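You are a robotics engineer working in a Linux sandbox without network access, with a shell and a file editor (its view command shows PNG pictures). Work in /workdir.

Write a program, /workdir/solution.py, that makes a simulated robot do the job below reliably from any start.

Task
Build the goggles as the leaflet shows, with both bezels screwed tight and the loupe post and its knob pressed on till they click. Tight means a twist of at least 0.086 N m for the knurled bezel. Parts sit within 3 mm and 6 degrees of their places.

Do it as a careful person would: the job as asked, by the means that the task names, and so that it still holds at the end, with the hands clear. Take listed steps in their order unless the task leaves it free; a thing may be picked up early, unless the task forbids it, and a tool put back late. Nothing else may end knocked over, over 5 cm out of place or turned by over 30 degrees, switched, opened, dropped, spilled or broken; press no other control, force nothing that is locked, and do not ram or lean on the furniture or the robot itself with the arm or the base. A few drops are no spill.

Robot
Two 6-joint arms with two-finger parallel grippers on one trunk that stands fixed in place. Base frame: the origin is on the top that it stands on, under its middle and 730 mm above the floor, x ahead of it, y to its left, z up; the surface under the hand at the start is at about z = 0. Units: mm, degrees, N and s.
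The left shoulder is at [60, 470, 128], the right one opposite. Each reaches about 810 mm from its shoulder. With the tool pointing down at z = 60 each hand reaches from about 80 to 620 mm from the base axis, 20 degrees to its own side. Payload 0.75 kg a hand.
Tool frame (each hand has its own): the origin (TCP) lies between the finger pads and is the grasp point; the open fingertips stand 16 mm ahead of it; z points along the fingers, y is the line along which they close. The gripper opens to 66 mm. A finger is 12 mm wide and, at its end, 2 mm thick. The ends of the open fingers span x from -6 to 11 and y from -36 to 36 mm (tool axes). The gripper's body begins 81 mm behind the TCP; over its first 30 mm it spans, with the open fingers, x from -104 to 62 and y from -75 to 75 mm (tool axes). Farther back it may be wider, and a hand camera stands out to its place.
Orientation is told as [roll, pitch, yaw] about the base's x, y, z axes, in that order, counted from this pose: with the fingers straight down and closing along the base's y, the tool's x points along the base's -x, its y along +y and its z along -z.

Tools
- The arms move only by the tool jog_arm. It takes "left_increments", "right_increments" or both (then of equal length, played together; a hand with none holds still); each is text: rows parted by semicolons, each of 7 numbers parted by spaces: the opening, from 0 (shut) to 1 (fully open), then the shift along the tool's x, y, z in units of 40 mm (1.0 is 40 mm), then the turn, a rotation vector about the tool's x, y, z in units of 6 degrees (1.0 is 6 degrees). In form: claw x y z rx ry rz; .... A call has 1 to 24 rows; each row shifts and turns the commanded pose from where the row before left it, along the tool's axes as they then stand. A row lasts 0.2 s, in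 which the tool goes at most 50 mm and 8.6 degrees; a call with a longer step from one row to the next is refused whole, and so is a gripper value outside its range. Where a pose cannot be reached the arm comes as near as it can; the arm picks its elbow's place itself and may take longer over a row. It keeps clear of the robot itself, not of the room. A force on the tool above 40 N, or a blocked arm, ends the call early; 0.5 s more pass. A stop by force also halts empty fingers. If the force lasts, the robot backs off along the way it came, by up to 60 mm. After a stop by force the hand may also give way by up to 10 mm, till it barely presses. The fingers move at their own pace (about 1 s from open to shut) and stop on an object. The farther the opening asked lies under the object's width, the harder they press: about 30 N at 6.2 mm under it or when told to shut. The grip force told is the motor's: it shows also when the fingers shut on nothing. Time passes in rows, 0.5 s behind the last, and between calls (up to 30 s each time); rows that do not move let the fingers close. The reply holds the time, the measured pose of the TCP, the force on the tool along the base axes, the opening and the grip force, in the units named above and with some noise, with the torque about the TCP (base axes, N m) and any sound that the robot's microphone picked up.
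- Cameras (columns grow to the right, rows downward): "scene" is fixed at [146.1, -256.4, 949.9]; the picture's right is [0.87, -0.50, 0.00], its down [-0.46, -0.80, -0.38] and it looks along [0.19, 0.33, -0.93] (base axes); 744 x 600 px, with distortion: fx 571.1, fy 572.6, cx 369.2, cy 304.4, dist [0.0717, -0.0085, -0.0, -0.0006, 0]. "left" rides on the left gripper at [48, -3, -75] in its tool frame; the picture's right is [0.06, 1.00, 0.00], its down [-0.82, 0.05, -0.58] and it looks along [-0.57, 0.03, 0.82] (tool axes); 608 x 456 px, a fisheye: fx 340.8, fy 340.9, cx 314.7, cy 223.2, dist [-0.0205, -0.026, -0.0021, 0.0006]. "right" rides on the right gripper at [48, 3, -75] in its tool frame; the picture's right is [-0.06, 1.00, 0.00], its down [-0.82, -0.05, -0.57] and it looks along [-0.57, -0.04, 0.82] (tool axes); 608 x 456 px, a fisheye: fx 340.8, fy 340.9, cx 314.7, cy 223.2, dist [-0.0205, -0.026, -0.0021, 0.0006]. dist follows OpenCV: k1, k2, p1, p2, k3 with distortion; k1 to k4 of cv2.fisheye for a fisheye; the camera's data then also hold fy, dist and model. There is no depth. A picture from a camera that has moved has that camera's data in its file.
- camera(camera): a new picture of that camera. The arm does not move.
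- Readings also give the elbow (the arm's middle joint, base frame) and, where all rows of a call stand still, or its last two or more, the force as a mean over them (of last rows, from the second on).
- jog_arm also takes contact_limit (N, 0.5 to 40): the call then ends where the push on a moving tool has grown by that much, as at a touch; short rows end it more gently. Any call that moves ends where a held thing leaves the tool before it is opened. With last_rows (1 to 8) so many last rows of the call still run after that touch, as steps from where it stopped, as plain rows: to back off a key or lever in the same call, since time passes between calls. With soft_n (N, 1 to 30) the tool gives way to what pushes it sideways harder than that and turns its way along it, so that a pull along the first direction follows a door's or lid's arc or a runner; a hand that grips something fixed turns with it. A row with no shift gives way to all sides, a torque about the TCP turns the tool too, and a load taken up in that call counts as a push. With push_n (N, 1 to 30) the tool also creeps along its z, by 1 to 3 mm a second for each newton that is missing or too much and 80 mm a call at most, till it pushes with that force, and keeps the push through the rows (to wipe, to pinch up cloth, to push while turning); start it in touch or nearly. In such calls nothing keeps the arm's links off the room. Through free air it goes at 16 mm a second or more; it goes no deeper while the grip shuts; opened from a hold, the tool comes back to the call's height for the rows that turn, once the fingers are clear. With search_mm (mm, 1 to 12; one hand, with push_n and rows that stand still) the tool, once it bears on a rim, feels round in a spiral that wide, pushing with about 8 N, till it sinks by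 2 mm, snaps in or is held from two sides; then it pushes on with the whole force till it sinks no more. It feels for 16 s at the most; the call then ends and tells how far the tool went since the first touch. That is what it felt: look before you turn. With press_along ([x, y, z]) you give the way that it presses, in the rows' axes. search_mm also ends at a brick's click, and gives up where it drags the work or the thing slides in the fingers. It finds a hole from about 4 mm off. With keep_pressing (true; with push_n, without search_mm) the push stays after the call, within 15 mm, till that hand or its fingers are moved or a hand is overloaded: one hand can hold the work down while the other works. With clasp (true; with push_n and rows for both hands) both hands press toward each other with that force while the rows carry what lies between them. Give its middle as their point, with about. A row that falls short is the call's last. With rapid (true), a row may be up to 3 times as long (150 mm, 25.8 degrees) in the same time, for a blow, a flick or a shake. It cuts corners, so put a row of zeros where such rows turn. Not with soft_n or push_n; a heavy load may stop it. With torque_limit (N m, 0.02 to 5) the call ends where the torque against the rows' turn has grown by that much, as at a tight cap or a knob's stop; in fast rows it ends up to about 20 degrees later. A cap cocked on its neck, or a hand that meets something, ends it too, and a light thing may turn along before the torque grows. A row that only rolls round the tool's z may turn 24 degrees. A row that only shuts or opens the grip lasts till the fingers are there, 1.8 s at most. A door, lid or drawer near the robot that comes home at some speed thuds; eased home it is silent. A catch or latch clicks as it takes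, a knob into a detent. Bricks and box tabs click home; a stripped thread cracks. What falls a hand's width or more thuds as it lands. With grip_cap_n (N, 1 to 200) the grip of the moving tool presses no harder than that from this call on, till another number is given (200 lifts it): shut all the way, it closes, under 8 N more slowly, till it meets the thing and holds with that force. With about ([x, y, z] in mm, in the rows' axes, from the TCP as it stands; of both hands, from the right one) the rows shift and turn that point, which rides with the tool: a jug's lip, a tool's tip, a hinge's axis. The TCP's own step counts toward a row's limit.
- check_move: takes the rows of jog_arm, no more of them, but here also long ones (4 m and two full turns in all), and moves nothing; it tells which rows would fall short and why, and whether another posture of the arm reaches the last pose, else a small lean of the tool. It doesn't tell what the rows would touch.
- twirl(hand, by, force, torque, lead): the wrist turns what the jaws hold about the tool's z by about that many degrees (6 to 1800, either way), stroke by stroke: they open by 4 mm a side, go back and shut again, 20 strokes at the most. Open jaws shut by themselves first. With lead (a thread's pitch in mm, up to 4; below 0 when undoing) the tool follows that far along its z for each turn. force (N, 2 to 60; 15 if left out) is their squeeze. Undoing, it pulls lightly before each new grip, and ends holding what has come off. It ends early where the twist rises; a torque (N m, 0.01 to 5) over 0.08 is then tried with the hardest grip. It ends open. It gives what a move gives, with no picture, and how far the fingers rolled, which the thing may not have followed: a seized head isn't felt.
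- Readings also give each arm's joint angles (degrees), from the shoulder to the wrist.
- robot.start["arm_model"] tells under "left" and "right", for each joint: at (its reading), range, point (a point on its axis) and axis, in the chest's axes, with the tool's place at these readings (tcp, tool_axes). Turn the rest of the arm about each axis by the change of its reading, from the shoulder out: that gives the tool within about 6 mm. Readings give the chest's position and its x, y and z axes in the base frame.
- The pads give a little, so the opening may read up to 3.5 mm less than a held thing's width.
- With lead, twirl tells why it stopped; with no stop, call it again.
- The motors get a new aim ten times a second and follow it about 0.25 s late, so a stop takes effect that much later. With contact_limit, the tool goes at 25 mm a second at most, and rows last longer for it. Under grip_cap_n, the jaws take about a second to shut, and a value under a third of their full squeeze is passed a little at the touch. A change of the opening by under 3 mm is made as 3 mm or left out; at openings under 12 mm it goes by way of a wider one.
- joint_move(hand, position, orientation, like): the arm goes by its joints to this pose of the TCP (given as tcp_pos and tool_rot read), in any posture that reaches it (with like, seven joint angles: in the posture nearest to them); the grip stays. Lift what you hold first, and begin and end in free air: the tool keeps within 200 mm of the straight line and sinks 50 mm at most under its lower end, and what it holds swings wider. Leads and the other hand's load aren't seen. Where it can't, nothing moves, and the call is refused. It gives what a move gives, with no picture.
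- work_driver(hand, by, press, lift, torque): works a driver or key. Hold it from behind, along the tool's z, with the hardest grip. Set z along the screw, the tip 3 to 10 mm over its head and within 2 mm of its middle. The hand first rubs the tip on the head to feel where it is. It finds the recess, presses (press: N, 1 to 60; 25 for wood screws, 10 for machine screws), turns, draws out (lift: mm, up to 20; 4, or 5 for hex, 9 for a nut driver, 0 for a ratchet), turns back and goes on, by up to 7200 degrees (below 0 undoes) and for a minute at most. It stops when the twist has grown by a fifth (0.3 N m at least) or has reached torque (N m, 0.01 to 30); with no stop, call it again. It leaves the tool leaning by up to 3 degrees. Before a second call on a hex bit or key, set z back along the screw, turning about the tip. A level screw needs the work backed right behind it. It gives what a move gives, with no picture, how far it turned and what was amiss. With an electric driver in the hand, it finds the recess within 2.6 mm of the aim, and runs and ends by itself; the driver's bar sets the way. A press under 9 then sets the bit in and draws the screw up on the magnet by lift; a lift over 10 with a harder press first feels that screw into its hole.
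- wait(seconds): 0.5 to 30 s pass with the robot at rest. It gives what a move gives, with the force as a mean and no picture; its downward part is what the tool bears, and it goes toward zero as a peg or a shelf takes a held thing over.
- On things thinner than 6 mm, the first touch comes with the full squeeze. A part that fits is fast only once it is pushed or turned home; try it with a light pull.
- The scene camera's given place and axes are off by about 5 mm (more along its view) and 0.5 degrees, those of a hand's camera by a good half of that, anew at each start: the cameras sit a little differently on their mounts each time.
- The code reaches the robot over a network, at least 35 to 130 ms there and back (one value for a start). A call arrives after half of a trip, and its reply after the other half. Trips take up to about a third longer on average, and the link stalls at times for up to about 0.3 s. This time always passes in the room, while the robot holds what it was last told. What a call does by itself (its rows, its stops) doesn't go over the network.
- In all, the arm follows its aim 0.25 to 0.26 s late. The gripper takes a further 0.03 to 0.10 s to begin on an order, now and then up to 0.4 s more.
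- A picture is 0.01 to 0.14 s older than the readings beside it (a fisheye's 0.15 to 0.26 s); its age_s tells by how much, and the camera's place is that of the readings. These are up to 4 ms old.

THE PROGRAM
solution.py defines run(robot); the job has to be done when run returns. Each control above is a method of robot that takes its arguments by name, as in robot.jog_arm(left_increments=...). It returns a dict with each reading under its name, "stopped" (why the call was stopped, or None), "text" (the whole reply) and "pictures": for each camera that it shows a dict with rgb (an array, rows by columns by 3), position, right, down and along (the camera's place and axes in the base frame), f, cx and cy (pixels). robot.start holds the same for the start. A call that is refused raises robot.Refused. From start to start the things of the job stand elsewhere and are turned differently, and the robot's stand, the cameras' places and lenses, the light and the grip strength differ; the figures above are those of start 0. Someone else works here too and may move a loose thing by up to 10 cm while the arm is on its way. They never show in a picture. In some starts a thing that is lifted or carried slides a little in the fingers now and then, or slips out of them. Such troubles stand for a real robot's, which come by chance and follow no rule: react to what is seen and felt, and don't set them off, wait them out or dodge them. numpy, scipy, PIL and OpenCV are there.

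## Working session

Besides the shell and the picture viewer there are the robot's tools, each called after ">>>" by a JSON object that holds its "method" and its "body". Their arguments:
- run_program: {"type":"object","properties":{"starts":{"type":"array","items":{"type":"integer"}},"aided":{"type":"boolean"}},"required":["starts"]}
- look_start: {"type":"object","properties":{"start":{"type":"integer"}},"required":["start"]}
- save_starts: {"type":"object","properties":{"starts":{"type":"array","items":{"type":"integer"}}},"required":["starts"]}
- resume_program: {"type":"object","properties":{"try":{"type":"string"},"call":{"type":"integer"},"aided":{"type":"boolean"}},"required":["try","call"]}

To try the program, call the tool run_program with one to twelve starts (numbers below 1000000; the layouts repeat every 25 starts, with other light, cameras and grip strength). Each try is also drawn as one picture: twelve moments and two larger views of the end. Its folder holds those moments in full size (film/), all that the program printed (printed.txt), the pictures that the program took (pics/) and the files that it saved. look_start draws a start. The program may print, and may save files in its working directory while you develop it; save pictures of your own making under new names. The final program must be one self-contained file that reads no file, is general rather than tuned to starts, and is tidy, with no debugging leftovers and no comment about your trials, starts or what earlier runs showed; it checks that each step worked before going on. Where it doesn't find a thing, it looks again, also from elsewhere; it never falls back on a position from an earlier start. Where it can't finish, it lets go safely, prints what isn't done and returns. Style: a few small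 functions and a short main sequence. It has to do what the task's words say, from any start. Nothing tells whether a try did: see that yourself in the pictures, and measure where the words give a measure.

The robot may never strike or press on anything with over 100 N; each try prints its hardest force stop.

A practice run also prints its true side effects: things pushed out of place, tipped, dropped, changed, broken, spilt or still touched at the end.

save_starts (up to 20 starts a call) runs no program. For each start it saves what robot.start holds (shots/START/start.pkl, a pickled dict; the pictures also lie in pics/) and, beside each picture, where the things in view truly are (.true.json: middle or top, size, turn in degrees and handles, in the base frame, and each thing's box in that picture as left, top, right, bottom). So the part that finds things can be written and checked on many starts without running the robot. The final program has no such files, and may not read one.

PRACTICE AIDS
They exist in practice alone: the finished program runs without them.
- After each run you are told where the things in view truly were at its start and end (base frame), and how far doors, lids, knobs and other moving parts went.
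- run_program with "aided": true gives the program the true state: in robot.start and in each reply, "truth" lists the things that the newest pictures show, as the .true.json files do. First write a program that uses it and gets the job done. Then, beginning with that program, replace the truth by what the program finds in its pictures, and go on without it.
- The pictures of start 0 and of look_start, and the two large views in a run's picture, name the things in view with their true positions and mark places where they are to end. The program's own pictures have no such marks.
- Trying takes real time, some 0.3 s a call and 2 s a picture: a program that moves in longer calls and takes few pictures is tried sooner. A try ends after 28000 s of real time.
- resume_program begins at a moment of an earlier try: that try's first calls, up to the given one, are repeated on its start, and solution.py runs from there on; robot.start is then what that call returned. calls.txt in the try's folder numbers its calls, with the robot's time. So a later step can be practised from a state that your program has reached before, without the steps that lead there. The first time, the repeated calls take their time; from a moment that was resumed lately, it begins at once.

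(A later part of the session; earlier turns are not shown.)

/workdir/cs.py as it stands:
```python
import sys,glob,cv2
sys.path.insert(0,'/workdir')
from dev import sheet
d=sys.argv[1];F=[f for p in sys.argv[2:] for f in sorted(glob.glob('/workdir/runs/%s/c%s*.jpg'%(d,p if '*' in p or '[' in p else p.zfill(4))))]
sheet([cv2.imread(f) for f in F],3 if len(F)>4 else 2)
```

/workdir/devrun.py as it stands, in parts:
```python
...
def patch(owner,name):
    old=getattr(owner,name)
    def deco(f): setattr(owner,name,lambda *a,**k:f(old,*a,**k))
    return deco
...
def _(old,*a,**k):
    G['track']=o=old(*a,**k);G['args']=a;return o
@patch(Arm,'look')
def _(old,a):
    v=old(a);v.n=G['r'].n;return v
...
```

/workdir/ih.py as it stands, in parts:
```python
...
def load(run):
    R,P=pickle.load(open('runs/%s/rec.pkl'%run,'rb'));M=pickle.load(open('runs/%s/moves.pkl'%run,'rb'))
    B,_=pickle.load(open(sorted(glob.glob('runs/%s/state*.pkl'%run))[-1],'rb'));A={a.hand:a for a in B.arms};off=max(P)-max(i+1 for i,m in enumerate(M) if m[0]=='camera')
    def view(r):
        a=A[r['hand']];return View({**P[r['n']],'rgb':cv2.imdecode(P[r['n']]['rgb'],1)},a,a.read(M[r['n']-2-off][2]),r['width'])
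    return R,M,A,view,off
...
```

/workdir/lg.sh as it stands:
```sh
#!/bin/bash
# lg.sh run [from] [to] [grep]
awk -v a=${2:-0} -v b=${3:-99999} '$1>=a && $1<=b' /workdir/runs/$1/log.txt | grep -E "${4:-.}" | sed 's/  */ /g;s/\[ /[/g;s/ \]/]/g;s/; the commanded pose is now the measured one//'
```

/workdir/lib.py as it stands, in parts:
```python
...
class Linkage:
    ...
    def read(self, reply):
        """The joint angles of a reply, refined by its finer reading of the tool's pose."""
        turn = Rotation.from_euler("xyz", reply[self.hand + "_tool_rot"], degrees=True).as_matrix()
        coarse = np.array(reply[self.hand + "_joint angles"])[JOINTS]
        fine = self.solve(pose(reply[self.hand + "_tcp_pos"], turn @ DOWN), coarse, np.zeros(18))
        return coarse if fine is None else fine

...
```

View /workdir/pics/m.png

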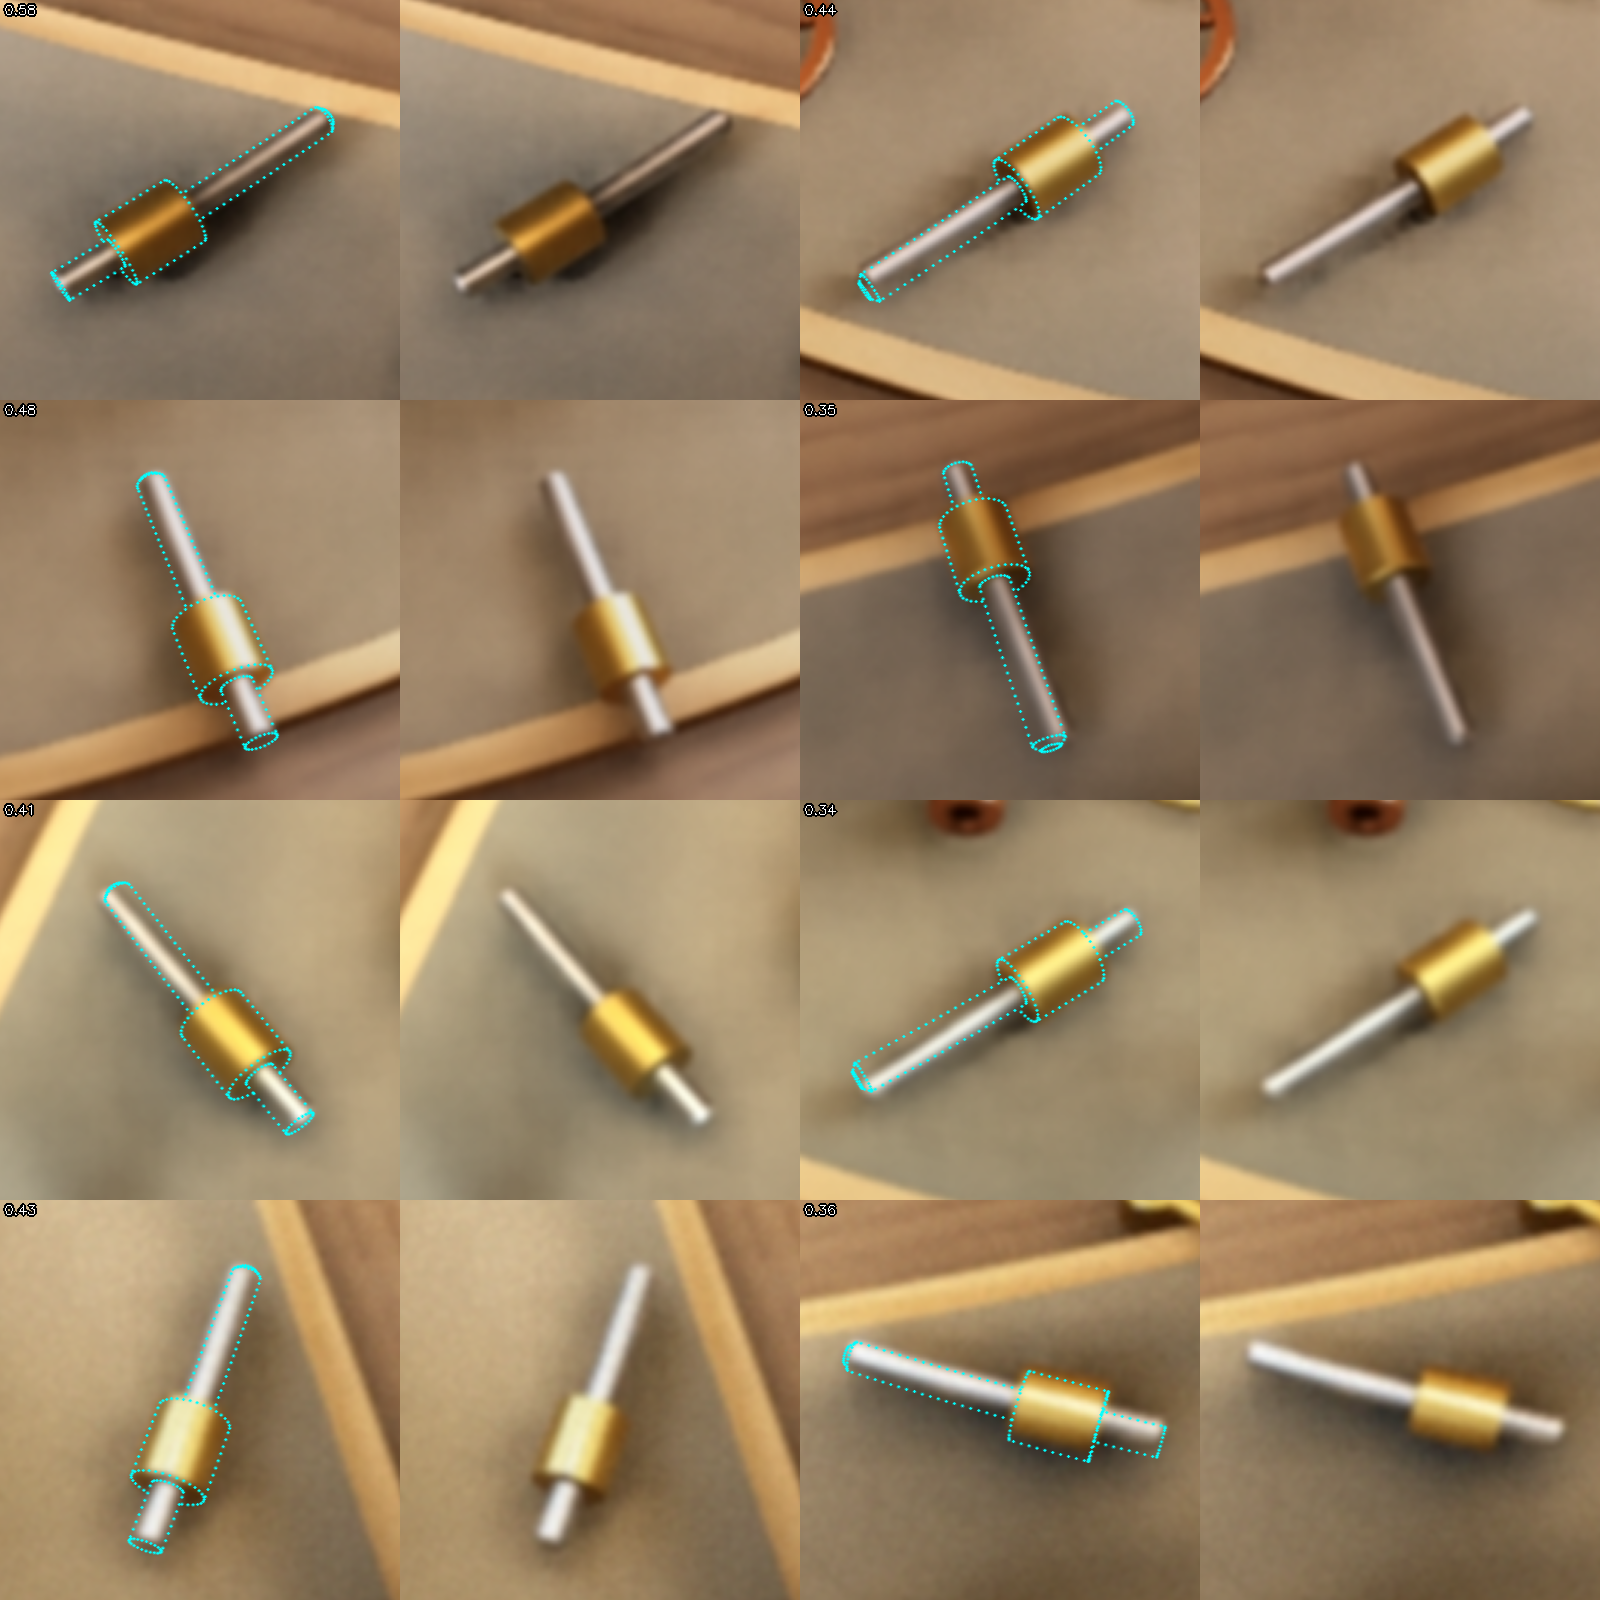

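```bash
cd /workdir; python - <<'P'
s=open('devrun.py').read()
s=s.replace("@patch(Arm,'look')","@patch(lib,'track_turn')\ndef _(old,*a,**k):\n    G['track']=o=old(*a,**k);return o\n@patch(Arm,'look')")
open('devrun.py','w').write(s)
P
python cs.py 038_start2005 '0082_held*' '0090_sits*' '0093_sits*' '0122_sits*' '0151_sits*' '0196_sits*'; ./lg.sh 038_start2005 260 1600 "INSPECT" | cut -c1-100 | awk 'NR%4==0'; python - <<'P'
import pickle,numpy as np
M=pickle.load(open('/workdir/runs/038_start2005/moves.pkl','rb'))
for n in list(range(80,89))+list(range(111,118))+list(range(159,166)):
    k,kw,x=M[n-1]
    if k!='camera':
        h='right' if any('right' in str(a) for a in list(kw)+list(kw.values())) else 'left'
        print(n,k,h,x[h+'_tcp_pos'],x[h+'_gripper_width'],x[h+'_grasp_force'],x[h+'_contact_force'],kw.get('grip_cap_n'))
P
```

```text
336 INSPECT green lens 0.79 thru 0.17 [2.83 2.68 8.23 0.] [1.57 2.36 2.68 6.63 -4.87]
416 INSPECT green lens 0.83 thru 0.12 [2.81 2.94 9.64 0.] [1.49 2.38 2.94 7.47 -6.09]
532 INSPECT green lens 0.74 thru 0.19 [3.32 2.73 4. 0.] [1.88 2.73 2.73 -0.35 -3.98]
629 INSPECT green lens 0.82 thru 0.13 [2.55 2.82 9.69 0.] [1.98 1.6 2.82 8.71 -4.24]
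710 INSPECT green lens 0.82 thru 0.14 [2.53 3.01 9.86 0.] [1.88 1.7 3.01 8.74 -4.56]
824 INSPECT green lens 0.76 thru 0.15 [2.66 3.19 9.61 0.] [1.94 1.82 3.19 8.78 -3.91]
892 INSPECT green lens 0.74 thru 0.16 [2.61 2.61 6.97 0.] [1.91 1.79 2.61 6.08 -3.4]
1014 INSPECT green lens 0.71 thru 0.17 [3.31 2.33 3.41 0.] [2.08 2.57 2.33 -0.83 -3.31]
1115 INSPECT green lens 0.78 thru 0.17 [2.69 2.69 7.58 0.] [1.76 2.04 2.69 5.02 -5.67]
1206 INSPECT green lens 0.71 thru 0.17 [2.8 2.8 7.07 0.] [1.99 1.97 2.8 6.01 -3.71]
1294 INSPECT green lens 0.77 thru 0.15 [2.74 2.61 7.44 0.] [1.93 1.95 2.61 6.26 -4.02]
1394 INSPECT green lens 0.73 thru 0.16 [2.71 2.63 7.15 0.] [1.82 2.01 2.63 5.63 -4.41]
1536 INSPECT green lens 0.81 thru 0.17 [2.72 3.01 7.98 0.] [1.78 2.06 3.01 6. -5.26]
80 jog_arm right [322.8, 87.0, 73.8] 45.8 26.1 [-3.6, -7.2, -0.7] None
81 jog_arm right [322.8, 87.1, 73.8] 45.8 26.2 [-3.8, -6.4, -0.3] None
83 jog_arm right [324.0, 87.7, 64.8] 45.8 25.9 [1.6, 1.0, 1.9] None
84 jog_arm right [324.0, 87.6, 64.5] 45.8 25.9 [1.1, 1.9, 1.6] None
85 jog_arm right [324.3, 88.6, 63.6] 45.8 26.1 [1.1, 4.3, 3.3] None
86 jog_arm right [323.9, 88.1, 62.7] 55.7 0.1 [-1.8, -2.9, 0.5] 200
87 jog_arm right [324.5, 86.6, 89.0] 55.7 0.1 [0.3, 1.8, -2.6] None
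88 jog_arm right [325.0, 87.3, 92.2] 65.8 0.1 [4.1, 6.8, -0.9] 200
111 jog_arm left [326.9, 81.4, 60.9] 60.0 0.2 [-1.4, 2.0, -0.4] None
112 jog_arm left [326.8, 81.2, 60.9] 60.0 0.1 [-1.4, 3.1, -1.0] None
113 jog_arm left [326.8, 81.1, 61.0] 60.0 0.1 [-1.0, 2.4, -0.8] None
114 jog_arm left [327.3, 81.0, 61.1] 48.2 0.9 [-0.1, 1.9, 0.1] 8
115 jog_arm left [327.4, 79.2, 61.1] 60.2 0.0 [1.3, -0.7, 0.1] 200
116 jog_arm left [327.7, 79.2, 88.8] 60.2 0.0 [0.8, -1.0, -3.9] None
117 jog_arm left [327.6, 78.6, 89.4] 66.0 0.1 [0.5, -2.1, -3.3] 200
159 jog_arm left [325.7, 79.1, 64.3] 60.0 0.1 [-1.4, -0.7, 1.6] None
160 jog_arm left [325.8, 79.2, 62.1] 60.0 0.0 [1.0, -1.6, 1.4] None
161 jog_arm left [325.9, 79.2, 61.2] 60.0 0.1 [-0.9, 0.7, 1.6] None
162 jog_arm left [326.9, 79.6, 59.2] 46.8 0.5 [1.1, -1.3, 1.1] 8
163 jog_arm left [327.2, 79.9, 59.1] 59.5 0.0 [0.5, 1.2, 2.0] 200
164 jog_arm left [326.1, 79.0, 89.0] 59.8 0.1 [0.5, -1.7, -2.0] None
165 jog_arm left [326.6, 79.0, 89.6] 65.8 0.1 [1.3, -0.7, -3.0] 200
```

View /workdir/pics/m.png

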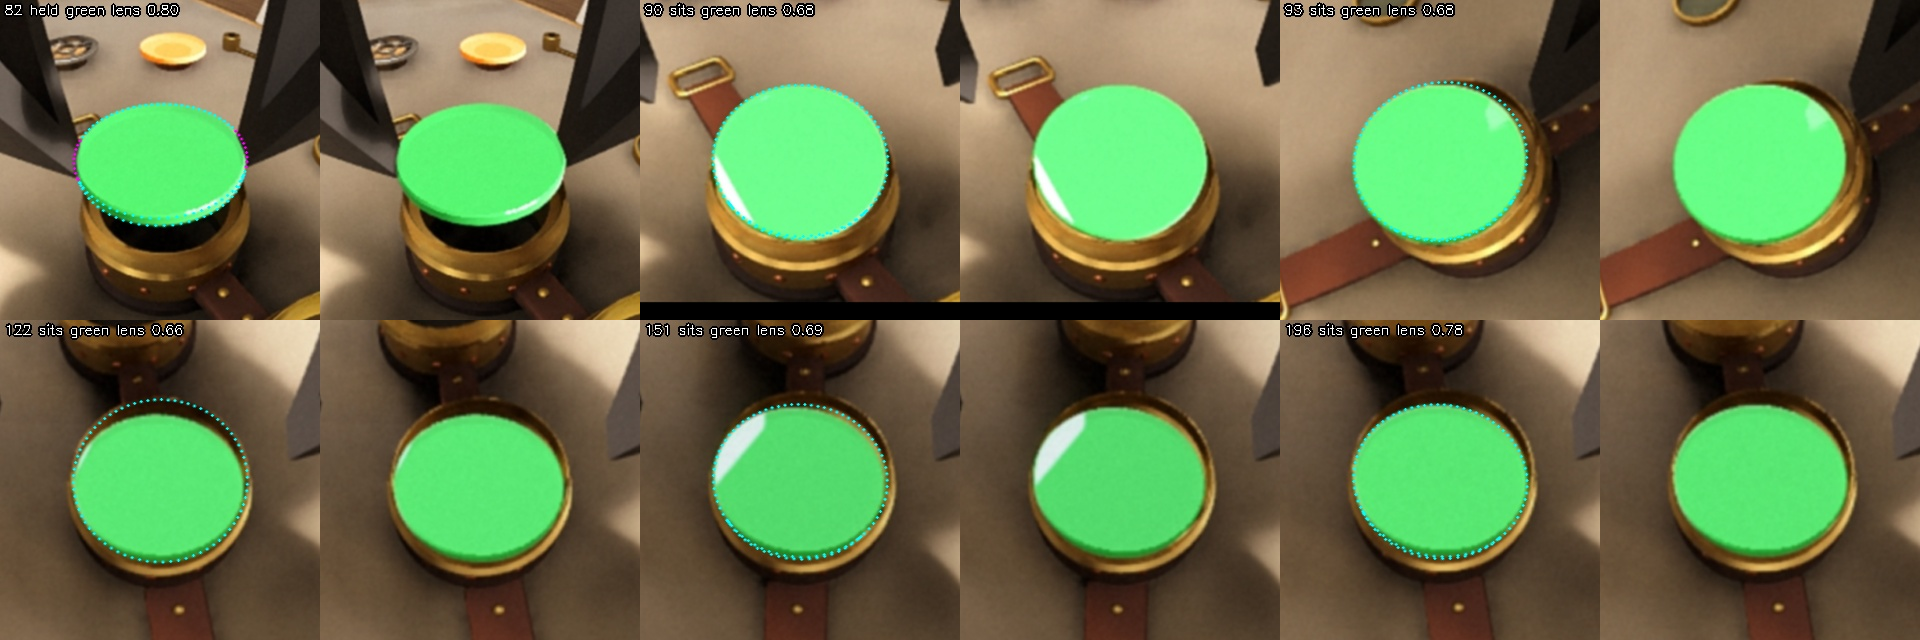

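```bash
cd /workdir; f(){ ./lg.sh $1 $2 $3 "$4" | sed 's/np.float64//g;s/moved.*//;s/ang \[[^]]*\]//;s/lib.Trouble: //' | cut -c1-150; }; echo 2000; f 038_start2000 0 620 "DROP|found|TROUBLE|plan|study" | tail -n +1 | head -40; f 038_start2000 560 640 "settle"; echo 2001;  f 038_start2001 215 520 "DROP|found|TROUBLE|plan|study|settle" | tail -32
```

```text
2000
50 plan green lens lean 0>0 ('right', 'hold 14', ['yaw 46 tilt 14 side -0', 'yaw 60 tilt 14 side -0']) 0s
71 DROP phase 2 at [322.42 50.87 75.86]
73 TROUBLE dropped
94 study [322.2 50.64 60.31] -> 0.45 [315.88 11.66 40.62] 6.75 19s
159 study [458 -222 15] -> 0.15 [441.85 -218.26 18.2] 21.93 7s
173 study [430 -178 15] -> 0.18 [407.61 -138.04 36.95] 68.1 8s
187 study [238 -258 15] -> 0.24 [195.16 -210.53 25.55] 76.47 9s
201 study [558 -226 15] -> 0.29 [589.41 -179.27 30.38] 61.82 8s
215 study [318.69 10.35 45.] -> 0.76 [330.01 -4.8 47.71] 1.8 13s
215 found [329.43 -4.82 48.07] 0.33 loose [([336.0, -4.0, 47.0], 0)]
215 plan green lens lean 0>0 ('left', 'hold 0', ['yaw -50 tilt 0 side 0', 'yaw -60 tilt 0 side -0']) 1s
240 TROUBLE stopped in row 5 (left hand): the held thing left the tool
260 study [319.85 89.32 72.42] -> 0.73 [321.84 77.15 46.27] 4.39 21s
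260 found [321.48 77.45 48.49] 0.47 loose [([328.0, 78.0, 47.0], 0)]
260 plan green lens lean 0>0 ('left', 'hold 0', ['yaw -78 tilt 0 side -0', 'yaw -60 tilt 0 side -0']) 1s
299 plan orange lens lean 0>0 ('left', 'hold 0', ['yaw -36 tilt 0 side 0', 'yaw -61 tilt 0 side -0']) 1s
325 TROUBLE stopped in row 5 (left hand): the held thing left the tool
346 study [409.94 218.89 48.12] -> 0.81 [413.46 225.4 20.31] 1.52 9s
346 found [413.92 225.46 21.34] 0.03 loose [([420.0, 226.0, 21.0], 0)]
346 plan orange lens lean 0>0 ('left', 'hold 0', ['yaw -35 tilt 0 side 0', 'yaw -61 tilt 0 side -0']) 1s
383 plan cog fret lean 0>0 ('right', 'hold 14', ['yaw 60 tilt 14 side 0', 'yaw 59 tilt 14 side -0']) 1s
403 DROP phase 2 at [333.21 50.8 98.]
405 TROUBLE dropped
426 study [333.38 50.33 82.53] -> 0.56 [352.12 11.47 32.36] 64.06 20s
490 study [434 306 15] -> 0.24 [449.58 327.68 32.45] 65.19 10s
505 study [358 2 15] -> 0.62 [350.66 10.39 34.79] 63.15 15s
505 found [352.28 11.16 31.99] 62.95 loose [([359.0, 12.0, 31.0], 63)]
505 plan cog fret lean 63>0 None 0s
505 plan cog fret lean 63>0 None 0s
505 plan cog fret lean 63>12 ('left', 'hold 40', ['yaw -3 tilt -22 side -9', 'yaw -24 tilt 28 side -0']) 1s
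547 study [234.1 50.25 14.98] -> 0.82 [232.11 50.69 11.53] 0.58 10s
547 found [232.1 51.33 11.06] 0.01 loose [([239.0, 52.0, 11.0], 0)]
547 plan cog fret lean 0>0 ('left', 'hold 0', ['yaw -72 tilt -0 side -0', 'yaw -61 tilt 0 side 0']) 1s
569 TROUBLE stopped in row 5 (left hand): the held thing left the tool
589 study [320.25 90.93 65.12] -> 0.56 [288.17 77.26 31.61] 61.61 17s
562 settle 5 [0.17 -0.37 0.77]  F 2.3
2001
329 settle 5 [0.88 -0.08 2.67]  F 14.4
329 TROUBLE the left hand meets something
335 plan cross fret lean 0>0 ('left', 'hold 0', ['yaw -46 tilt 0 side -0', 'yaw -48 tilt 0 side -0']) 1s
343 settle 0 [0.61 -0.68 2.9]  F 1.8
352 settle 7 [-0.29 -0.9 2.28]  F 15.9
352 TROUBLE the left hand meets something
358 plan cross fret lean 0>0 ('left', 'hold 0', ['yaw -46 tilt 0 side -0', 'yaw -48 tilt 0 side -0']) 1s
373 settle 8 [-0.48 0.01 -0.84]  F 0.2
383 settle 8 [0.4 -1.03 2.23]  F 14.8
383 TROUBLE the left hand meets something
389 plan cross fret lean 0>0 ('left', 'hold 0', ['yaw -45 tilt 0 side -0', 'yaw -48 tilt 0 side -0']) 1s
397 settle 0 [0.15 -0.93 2.76]  F 1.3
406 settle 7 [0.7 -0.17 2.2]  F 14.6
406 TROUBLE the left hand meets something
412 plan cross fret lean 0>0 ('left', 'hold 0', ['yaw -46 tilt 0 side -0', 'yaw -48 tilt 0 side -0']) 1s
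421 settle 2 [0.37 -0.88 -0.28]  F 0.4
430 settle 7 [-0.02 -1.12 2.28]  F 14.3
430 TROUBLE the left hand meets something
436 plan cross fret lean 0>0 ('left', 'hold 0', ['yaw -46 tilt 0 side -0', 'yaw -48 tilt 0 side -0']) 1s
445 settle 1 [-0.39 -0.9 1.36]  F 2.4
450 settle 3 [0.49 -0.24 1.92]  F 8.7
451 TROUBLE it is not well between the fingers
471 study [349.01 188.22 11.12] -> 0.83 [352.11 192.35 11.91] 5.61 9s
471 found [352.01 191.9 11.09] 0.17 loose [([347.0, 194.0, 13.0], 5)]
471 plan cross fret lean 0>0 ('left', 'hold 0', ['yaw -48 tilt 0 side -0', 'yaw -48 tilt 0 side -0']) 1s
479 settle 1 [0.89 -0.33 2.16]  F 2.6
490 settle 9 [0.86 -0.15 1.99]  F 11.6
491 TROUBLE it is not well between the fingers
512 study [352.95 190.91 11.08] -> 0.83 [351.05 191.07 11.73] 5.83 11s
512 found [351.08 190.67 11.05] 0.18 loose [([347.0, 193.0, 13.0], 5)]
512 plan cross fret lean 0>0 ('left', 'hold 0', ['yaw -52 tilt 0 side -0', 'yaw -48 tilt 0 side -0']) 1s
519 settle 0 [0.65 0.34 2.96]  F 2.2
```

```bash
cd /workdir; ls; wc -l src/*.py; cat build.sh; cat src/10_geometry.py src/20_shapes.py
```

```text
__pycache__
acts.py
boot.py
build.sh
cand.pkl
cand.py
collect.py
cs.py
dev.py
devrun.py
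drops.py
ds.py
errfit.py
exp1.py
fing.py
fing2.py
fitkit.py
fitkit2.py
fitkit3.py
geo.py
good1.py
good2.py
good3.py
good4.py
good5.py
harness.py
ih.py
ih2.py
insp.py
kin.py
last.sh
leaf.py
lg.sh
lib.py
mont.py
mv.py
p.out
p1.out
p2.out
p3.out
p4.out
pics
plan_old.py
plot.py
poses0.pkl
poses1.pkl
poses2.pkl
prof.py
refit.py
refit2.py
runs
sal.py
scatter.py
shots
show_true.py
solution.py
src
src_035
src_036
st.py
start0
state
stub.py
t.py
t10.py
t11.py
t12.py
t13.py
t14.py
t15.py
t2.py
t3.py
t4.py
t5.py
t6.py
t7.py
t8.py
t9.py
vis0.py
vis1.py
   67 src/10_geometry.py
  125 src/20_shapes.py
  217 src/30_vision.py
  121 src/40_world.py
  201 src/50_arm.py
   76 src/60_parts.py
  217 src/65_bench.py
  123 src/68_lost.py
   95 src/70_plan.py
  143 src/75_handle.py
  175 src/80_finish.py
   66 src/90_main.py
 1626 total
#!/bin/bash
cd /workdir; python - <<'P'
import glob
open('lib.py','w').write('\n\n\n'.join(open(f).read().strip('\n') for f in sorted(glob.glob('src/*.py')))+'\n')
P
"""Builds the leaflet's goggles with two arms, guided by the cameras on their hands.

Lengths are in mm, angles in degrees, forces in N. A pose is a 4 x 4 matrix; a small
change of pose is six numbers: a shift and a rotation vector.
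"""
from collections import Counter
from dataclasses import dataclass
from itertools import product

import cv2
import numpy as np
from numpy.linalg import inv, norm
from scipy.spatial.transform import Rotation


class Failure(Exception):
    """The job cannot be finished."""


class Trouble(Failure):
    """A step did not work out, but may be tried again."""


def give_up(reason):
    raise Trouble(reason)


# ---------------------------------------------------------------- poses

def pose(position=(0, 0, 0), rotation=np.eye(3)):
    matrix = np.eye(4)
    matrix[:3, :3], matrix[:3, 3] = rotation, position
    return matrix


def shift(x=0, y=0, z=0, rx=0, ry=0, rz=0):
    return pose((x, y, z), cv2.Rodrigues(np.radians([rx, ry, rz], dtype=float))[0])


def up(frame, height):
    return shift(z=height) @ frame


def gap(start, end):
    """The shift and turn, in the axes of start, that lead to end."""
    step = inv(start) @ end
    return np.r_[step[:3, 3], np.degrees(cv2.Rodrigues(step[:3, :3])[0].ravel())]


def place(frame, points):
    return np.asarray(points) @ frame[:3, :3].T + frame[:3, 3]


def unit(vectors):
    return vectors / (norm(vectors, axis=-1, keepdims=True) + 1e-12)


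def heading(frame):
    return np.degrees(np.arctan2(frame[1, 0], frame[0, 0]))


def lean(frame):
    return np.degrees(np.arccos(np.clip(frame[2, 2], -1, 1)))


def wrap(angle, period=360):
    return (angle + period / 2) % period - period / 2
# ---------------------------------------------------------------- the parts' shapes

def circle(x, y, radius, z, count=24):
    angle = np.linspace(0, 2 * np.pi, count, endpoint=False)
    return np.c_[x + radius * np.cos(angle), y + radius * np.sin(angle), np.full(count, z)]


class Shape:
    """Turned bodies (x, y, profile of radii and heights) and straight edges (end, end).

    A profile runs up the outside, over the top and down the inside. The first body
    stands on the origin; a search looks for it alone and then turns the rest about it.
    The shape repeats after a turn by period; 0 stands for a round one.
    """

    def __init__(self, bodies=(), lines=(), period=0):
        self.bodies, self.lines, self.period = list(bodies), list(lines), period
        points, tangents, cones = [], [], []
        for x, y, profile in self.bodies:
            profile = np.array(profile, float)
            cones += [(x, y, *a, *b) for a, b in zip(profile, profile[1:])]
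            runs = unit(np.diff(profile, axis=0))
            sharp = np.r_[True, (runs[1:] * runs[:-1]).sum(1) < 0.8, True]
            for radius, z in profile[sharp & (profile[:, 0] > 0.1)]:
                points.append(circle(x, y, radius, z, int(16 + 2.5 * radius)))
                tangents.append(np.cross((0, 0, 1), points[-1] - (x, y, z)) / radius)
        for a, b in np.array(self.lines, float):
            count = int(norm(b - a) / 2) + 1
            points.append(np.linspace(a, b, 2 * count + 1)[1::2])
            tangents.append(np.tile(unit(b - a), (count, 1)))
        self.points, self.tangents = np.vstack(points), np.vstack(tangents)
        undersides = [(x, y, *profile[-1], *profile[0]) for x, y, profile in self.bodies]
        self.cones = np.array(cones + undersides).reshape(-1, 6)
        self.top = max([z for *_, z in cones], default=0)
        self.width = np.ptp(self.points[:, :2], axis=0).max()
        self.hull = np.vstack([self.points] + [circle(x, y, radius, z) for x, y, radius, z, *_ in self.cones])
        self.middle = (self.hull.min(0) + self.hull.max(0)) / 2
        self.walls = np.array([
            (x, y, r0 + u * (r1 - r0), z0 + u * (z1 - z0), (r0 - r1) / (z1 - z0))
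            for x, y, r0, z0, r1, z1 in cones if z1 > z0
            for u in np.linspace(0, 1, 2 * int(1 + np.hypot(z1 - z0, r1 - r0) / 1.6) + 1)[1::2]
        ]).reshape(-1, 5)

    def at(self, frame):
        """This shape, shifted and turned about the vertical."""
        x0, y0, z0 = frame[:3, 3]
        return Shape([(*place(frame, np.array([x, y, 0]))[:2], np.add(profile, (0, z0)))
                      for x, y, profile in self.bodies],
                     [place(frame, np.array(line)) for line in self.lines], self.period)

    def __add__(self, other):
        return Shape(self.bodies + other.bodies, self.lines + other.lines, self.period)

    def core(self):
        return Shape(self.bodies[:1])

    def contours(self, eye):
        """Points and tangents where the sight from eye grazes a curved wall."""
        x, y, radius, z, slope = np.tile(self.walls, (2, 1)).T
        cos = (radius - slope * (eye[2] - z)) / (np.hypot(eye[0] - x, eye[1] - y) + 1e-9)
        side = np.repeat([1, -1], len(self.walls))
        angle = np.arctan2(eye[1] - y, eye[0] - x) + side * np.arccos(np.clip(cos, -1, 1))
        normals = np.c_[np.cos(angle), np.sin(angle), slope]
        points = np.c_[x + radius * np.cos(angle), y + radius * np.sin(angle), z]
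        return points[abs(cos) < 1], unit(np.cross(normals, eye - points))[abs(cos) < 1]

    def hides(self, points, eye):
        """Which points lie behind one of the bodies."""
        x, y, r0, z0, r1, z1 = self.cones.T[:, :, None]
        sight = unit(eye - points)
        climb = np.where(abs(sight[:, 2]) < 1e-4, 1e-4, sight[:, 2])
        t0, dt = (z0 - points[:, 2]) / climb, (z1 - z0) / climb
        px, py = points[:, 0] - x + t0 * sight[:, 0], points[:, 1] - y + t0 * sight[:, 1]
        dx, dy, dr = dt * sight[:, 0], dt * sight[:, 1], r1 - r0
        a, b = dx * dx + dy * dy - dr * dr + 1e-9, px * dx + py * dy - r0 * dr
        square = b * b - a * (px * px + py * py - r0 * r0)
        u = (np.sqrt(abs(square)) * np.array([1, -1])[:, None, None] - b) / a
        return ((square > 0) & (u >= 0) & (u <= 1) & (t0 + u * dt > 0.3)).any((0, 1))

    def edges(self, eye):
        """Points and tangents of all edges that show from eye."""
        points, tangents = self.contours(eye)
        points, tangents = np.vstack([self.points, points]), np.vstack([self.tangents, tangents])
        free = ~self.hides(points, eye)
        return points[free], tangents[free]


def bar(start, end, width, z):
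    """The two upper edges of a flat bar."""
    side = unit(np.array([start[1] - end[1], end[0] - start[0], 0])) * width / 2
    return [(np.r_[start, z] + s, np.r_[end, z] + s) for s in (side, -side)]


def spokes(count, first, inner, outer, width, z):
    angles = np.radians(first + np.arange(count) * 360 / count)
    return [line for way in np.c_[np.cos(angles), np.sin(angles)]
            for line in bar(inner * way, outer * way, width, z)]


def fret(boss, count, first):
    rim = [(22.9, 0.5), (23.7, 3), (19.3, 3), (20, 0.5)]
    return Shape([(0, 0, rim), (0, 0, boss)], spokes(count, first, 11, 19, 1.7, 3), 360 / count)


def loupe(radius):
    ring = [(radius + 0.1, 0), (radius - 0.15, 4.2), (radius - 2, 4.3), (radius - 1.6, 3.55)]
    hub = [(6.9, 0), (6.8, 12), (3.15, 12), (3.2, 0)]
    return Shape([(0, 0, ring), (LOUPE_ARM, 0, hub)], bar((radius + 1, 0), (LOUPE_ARM - 7, 0), 3.8, 2.5), 360)


def dome(radius, z, height):
    return [(radius * np.cos(angle), z + height * np.sin(angle)) for angle in np.linspace(0, np.pi / 2, 25)]


CUP_SPAN, LUG, LOUPE_ARM = 78, (22, -38.1), 44
CUP = [(29.1, 1), (28, 26.3), (25.75, 26.7), (24.9, 36.2), (24.4, 30.3), (20.8, 30.3), (20.7, 3)]
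FRAME = Shape([(0, 0, CUP), (0, CUP_SPAN, CUP), (*LUG, [(6.9, 14), (6.75, 26.1), (3.55, 26), (3.5, 14)])],
              bar((0, -32), (0, -78), 20.7, 2) + bar((0, 110), (0, 156), 20.7, 2), 360)
LENS = Shape([(0, 0, [(23.3, 0.5), (23.8, 4), (0, 4)])])
COG_FRET = fret([(4.3, 3), (4.3, 0.5)], 5, -90)
CROSS_FRET = fret([(7.15, 0.5), (7.15, 3), (5.65, 3), (5.65, 0.5)], 4, 0)
BEZEL = Shape([(0, 0, [(29.8, 1.4), (29.6, 10), (27.6, 12), (21.15, 12), (22, 10), (26.2, 10), (26.2, 0)])])
POST = Shape([(0, 0, [(3, 0), (3, 12), (6.9, 12), (6.9, 27.2), (3, 27.2), (3, 60.8), (1.8, 62), (0, 62)])])
KNOB = Shape([(0, 0, [(7.4, 0)] + dome(8, 10, 6.8))])
LARGE_LOUPE, SMALL_LOUPE = loupe(17), loupe(12)
```

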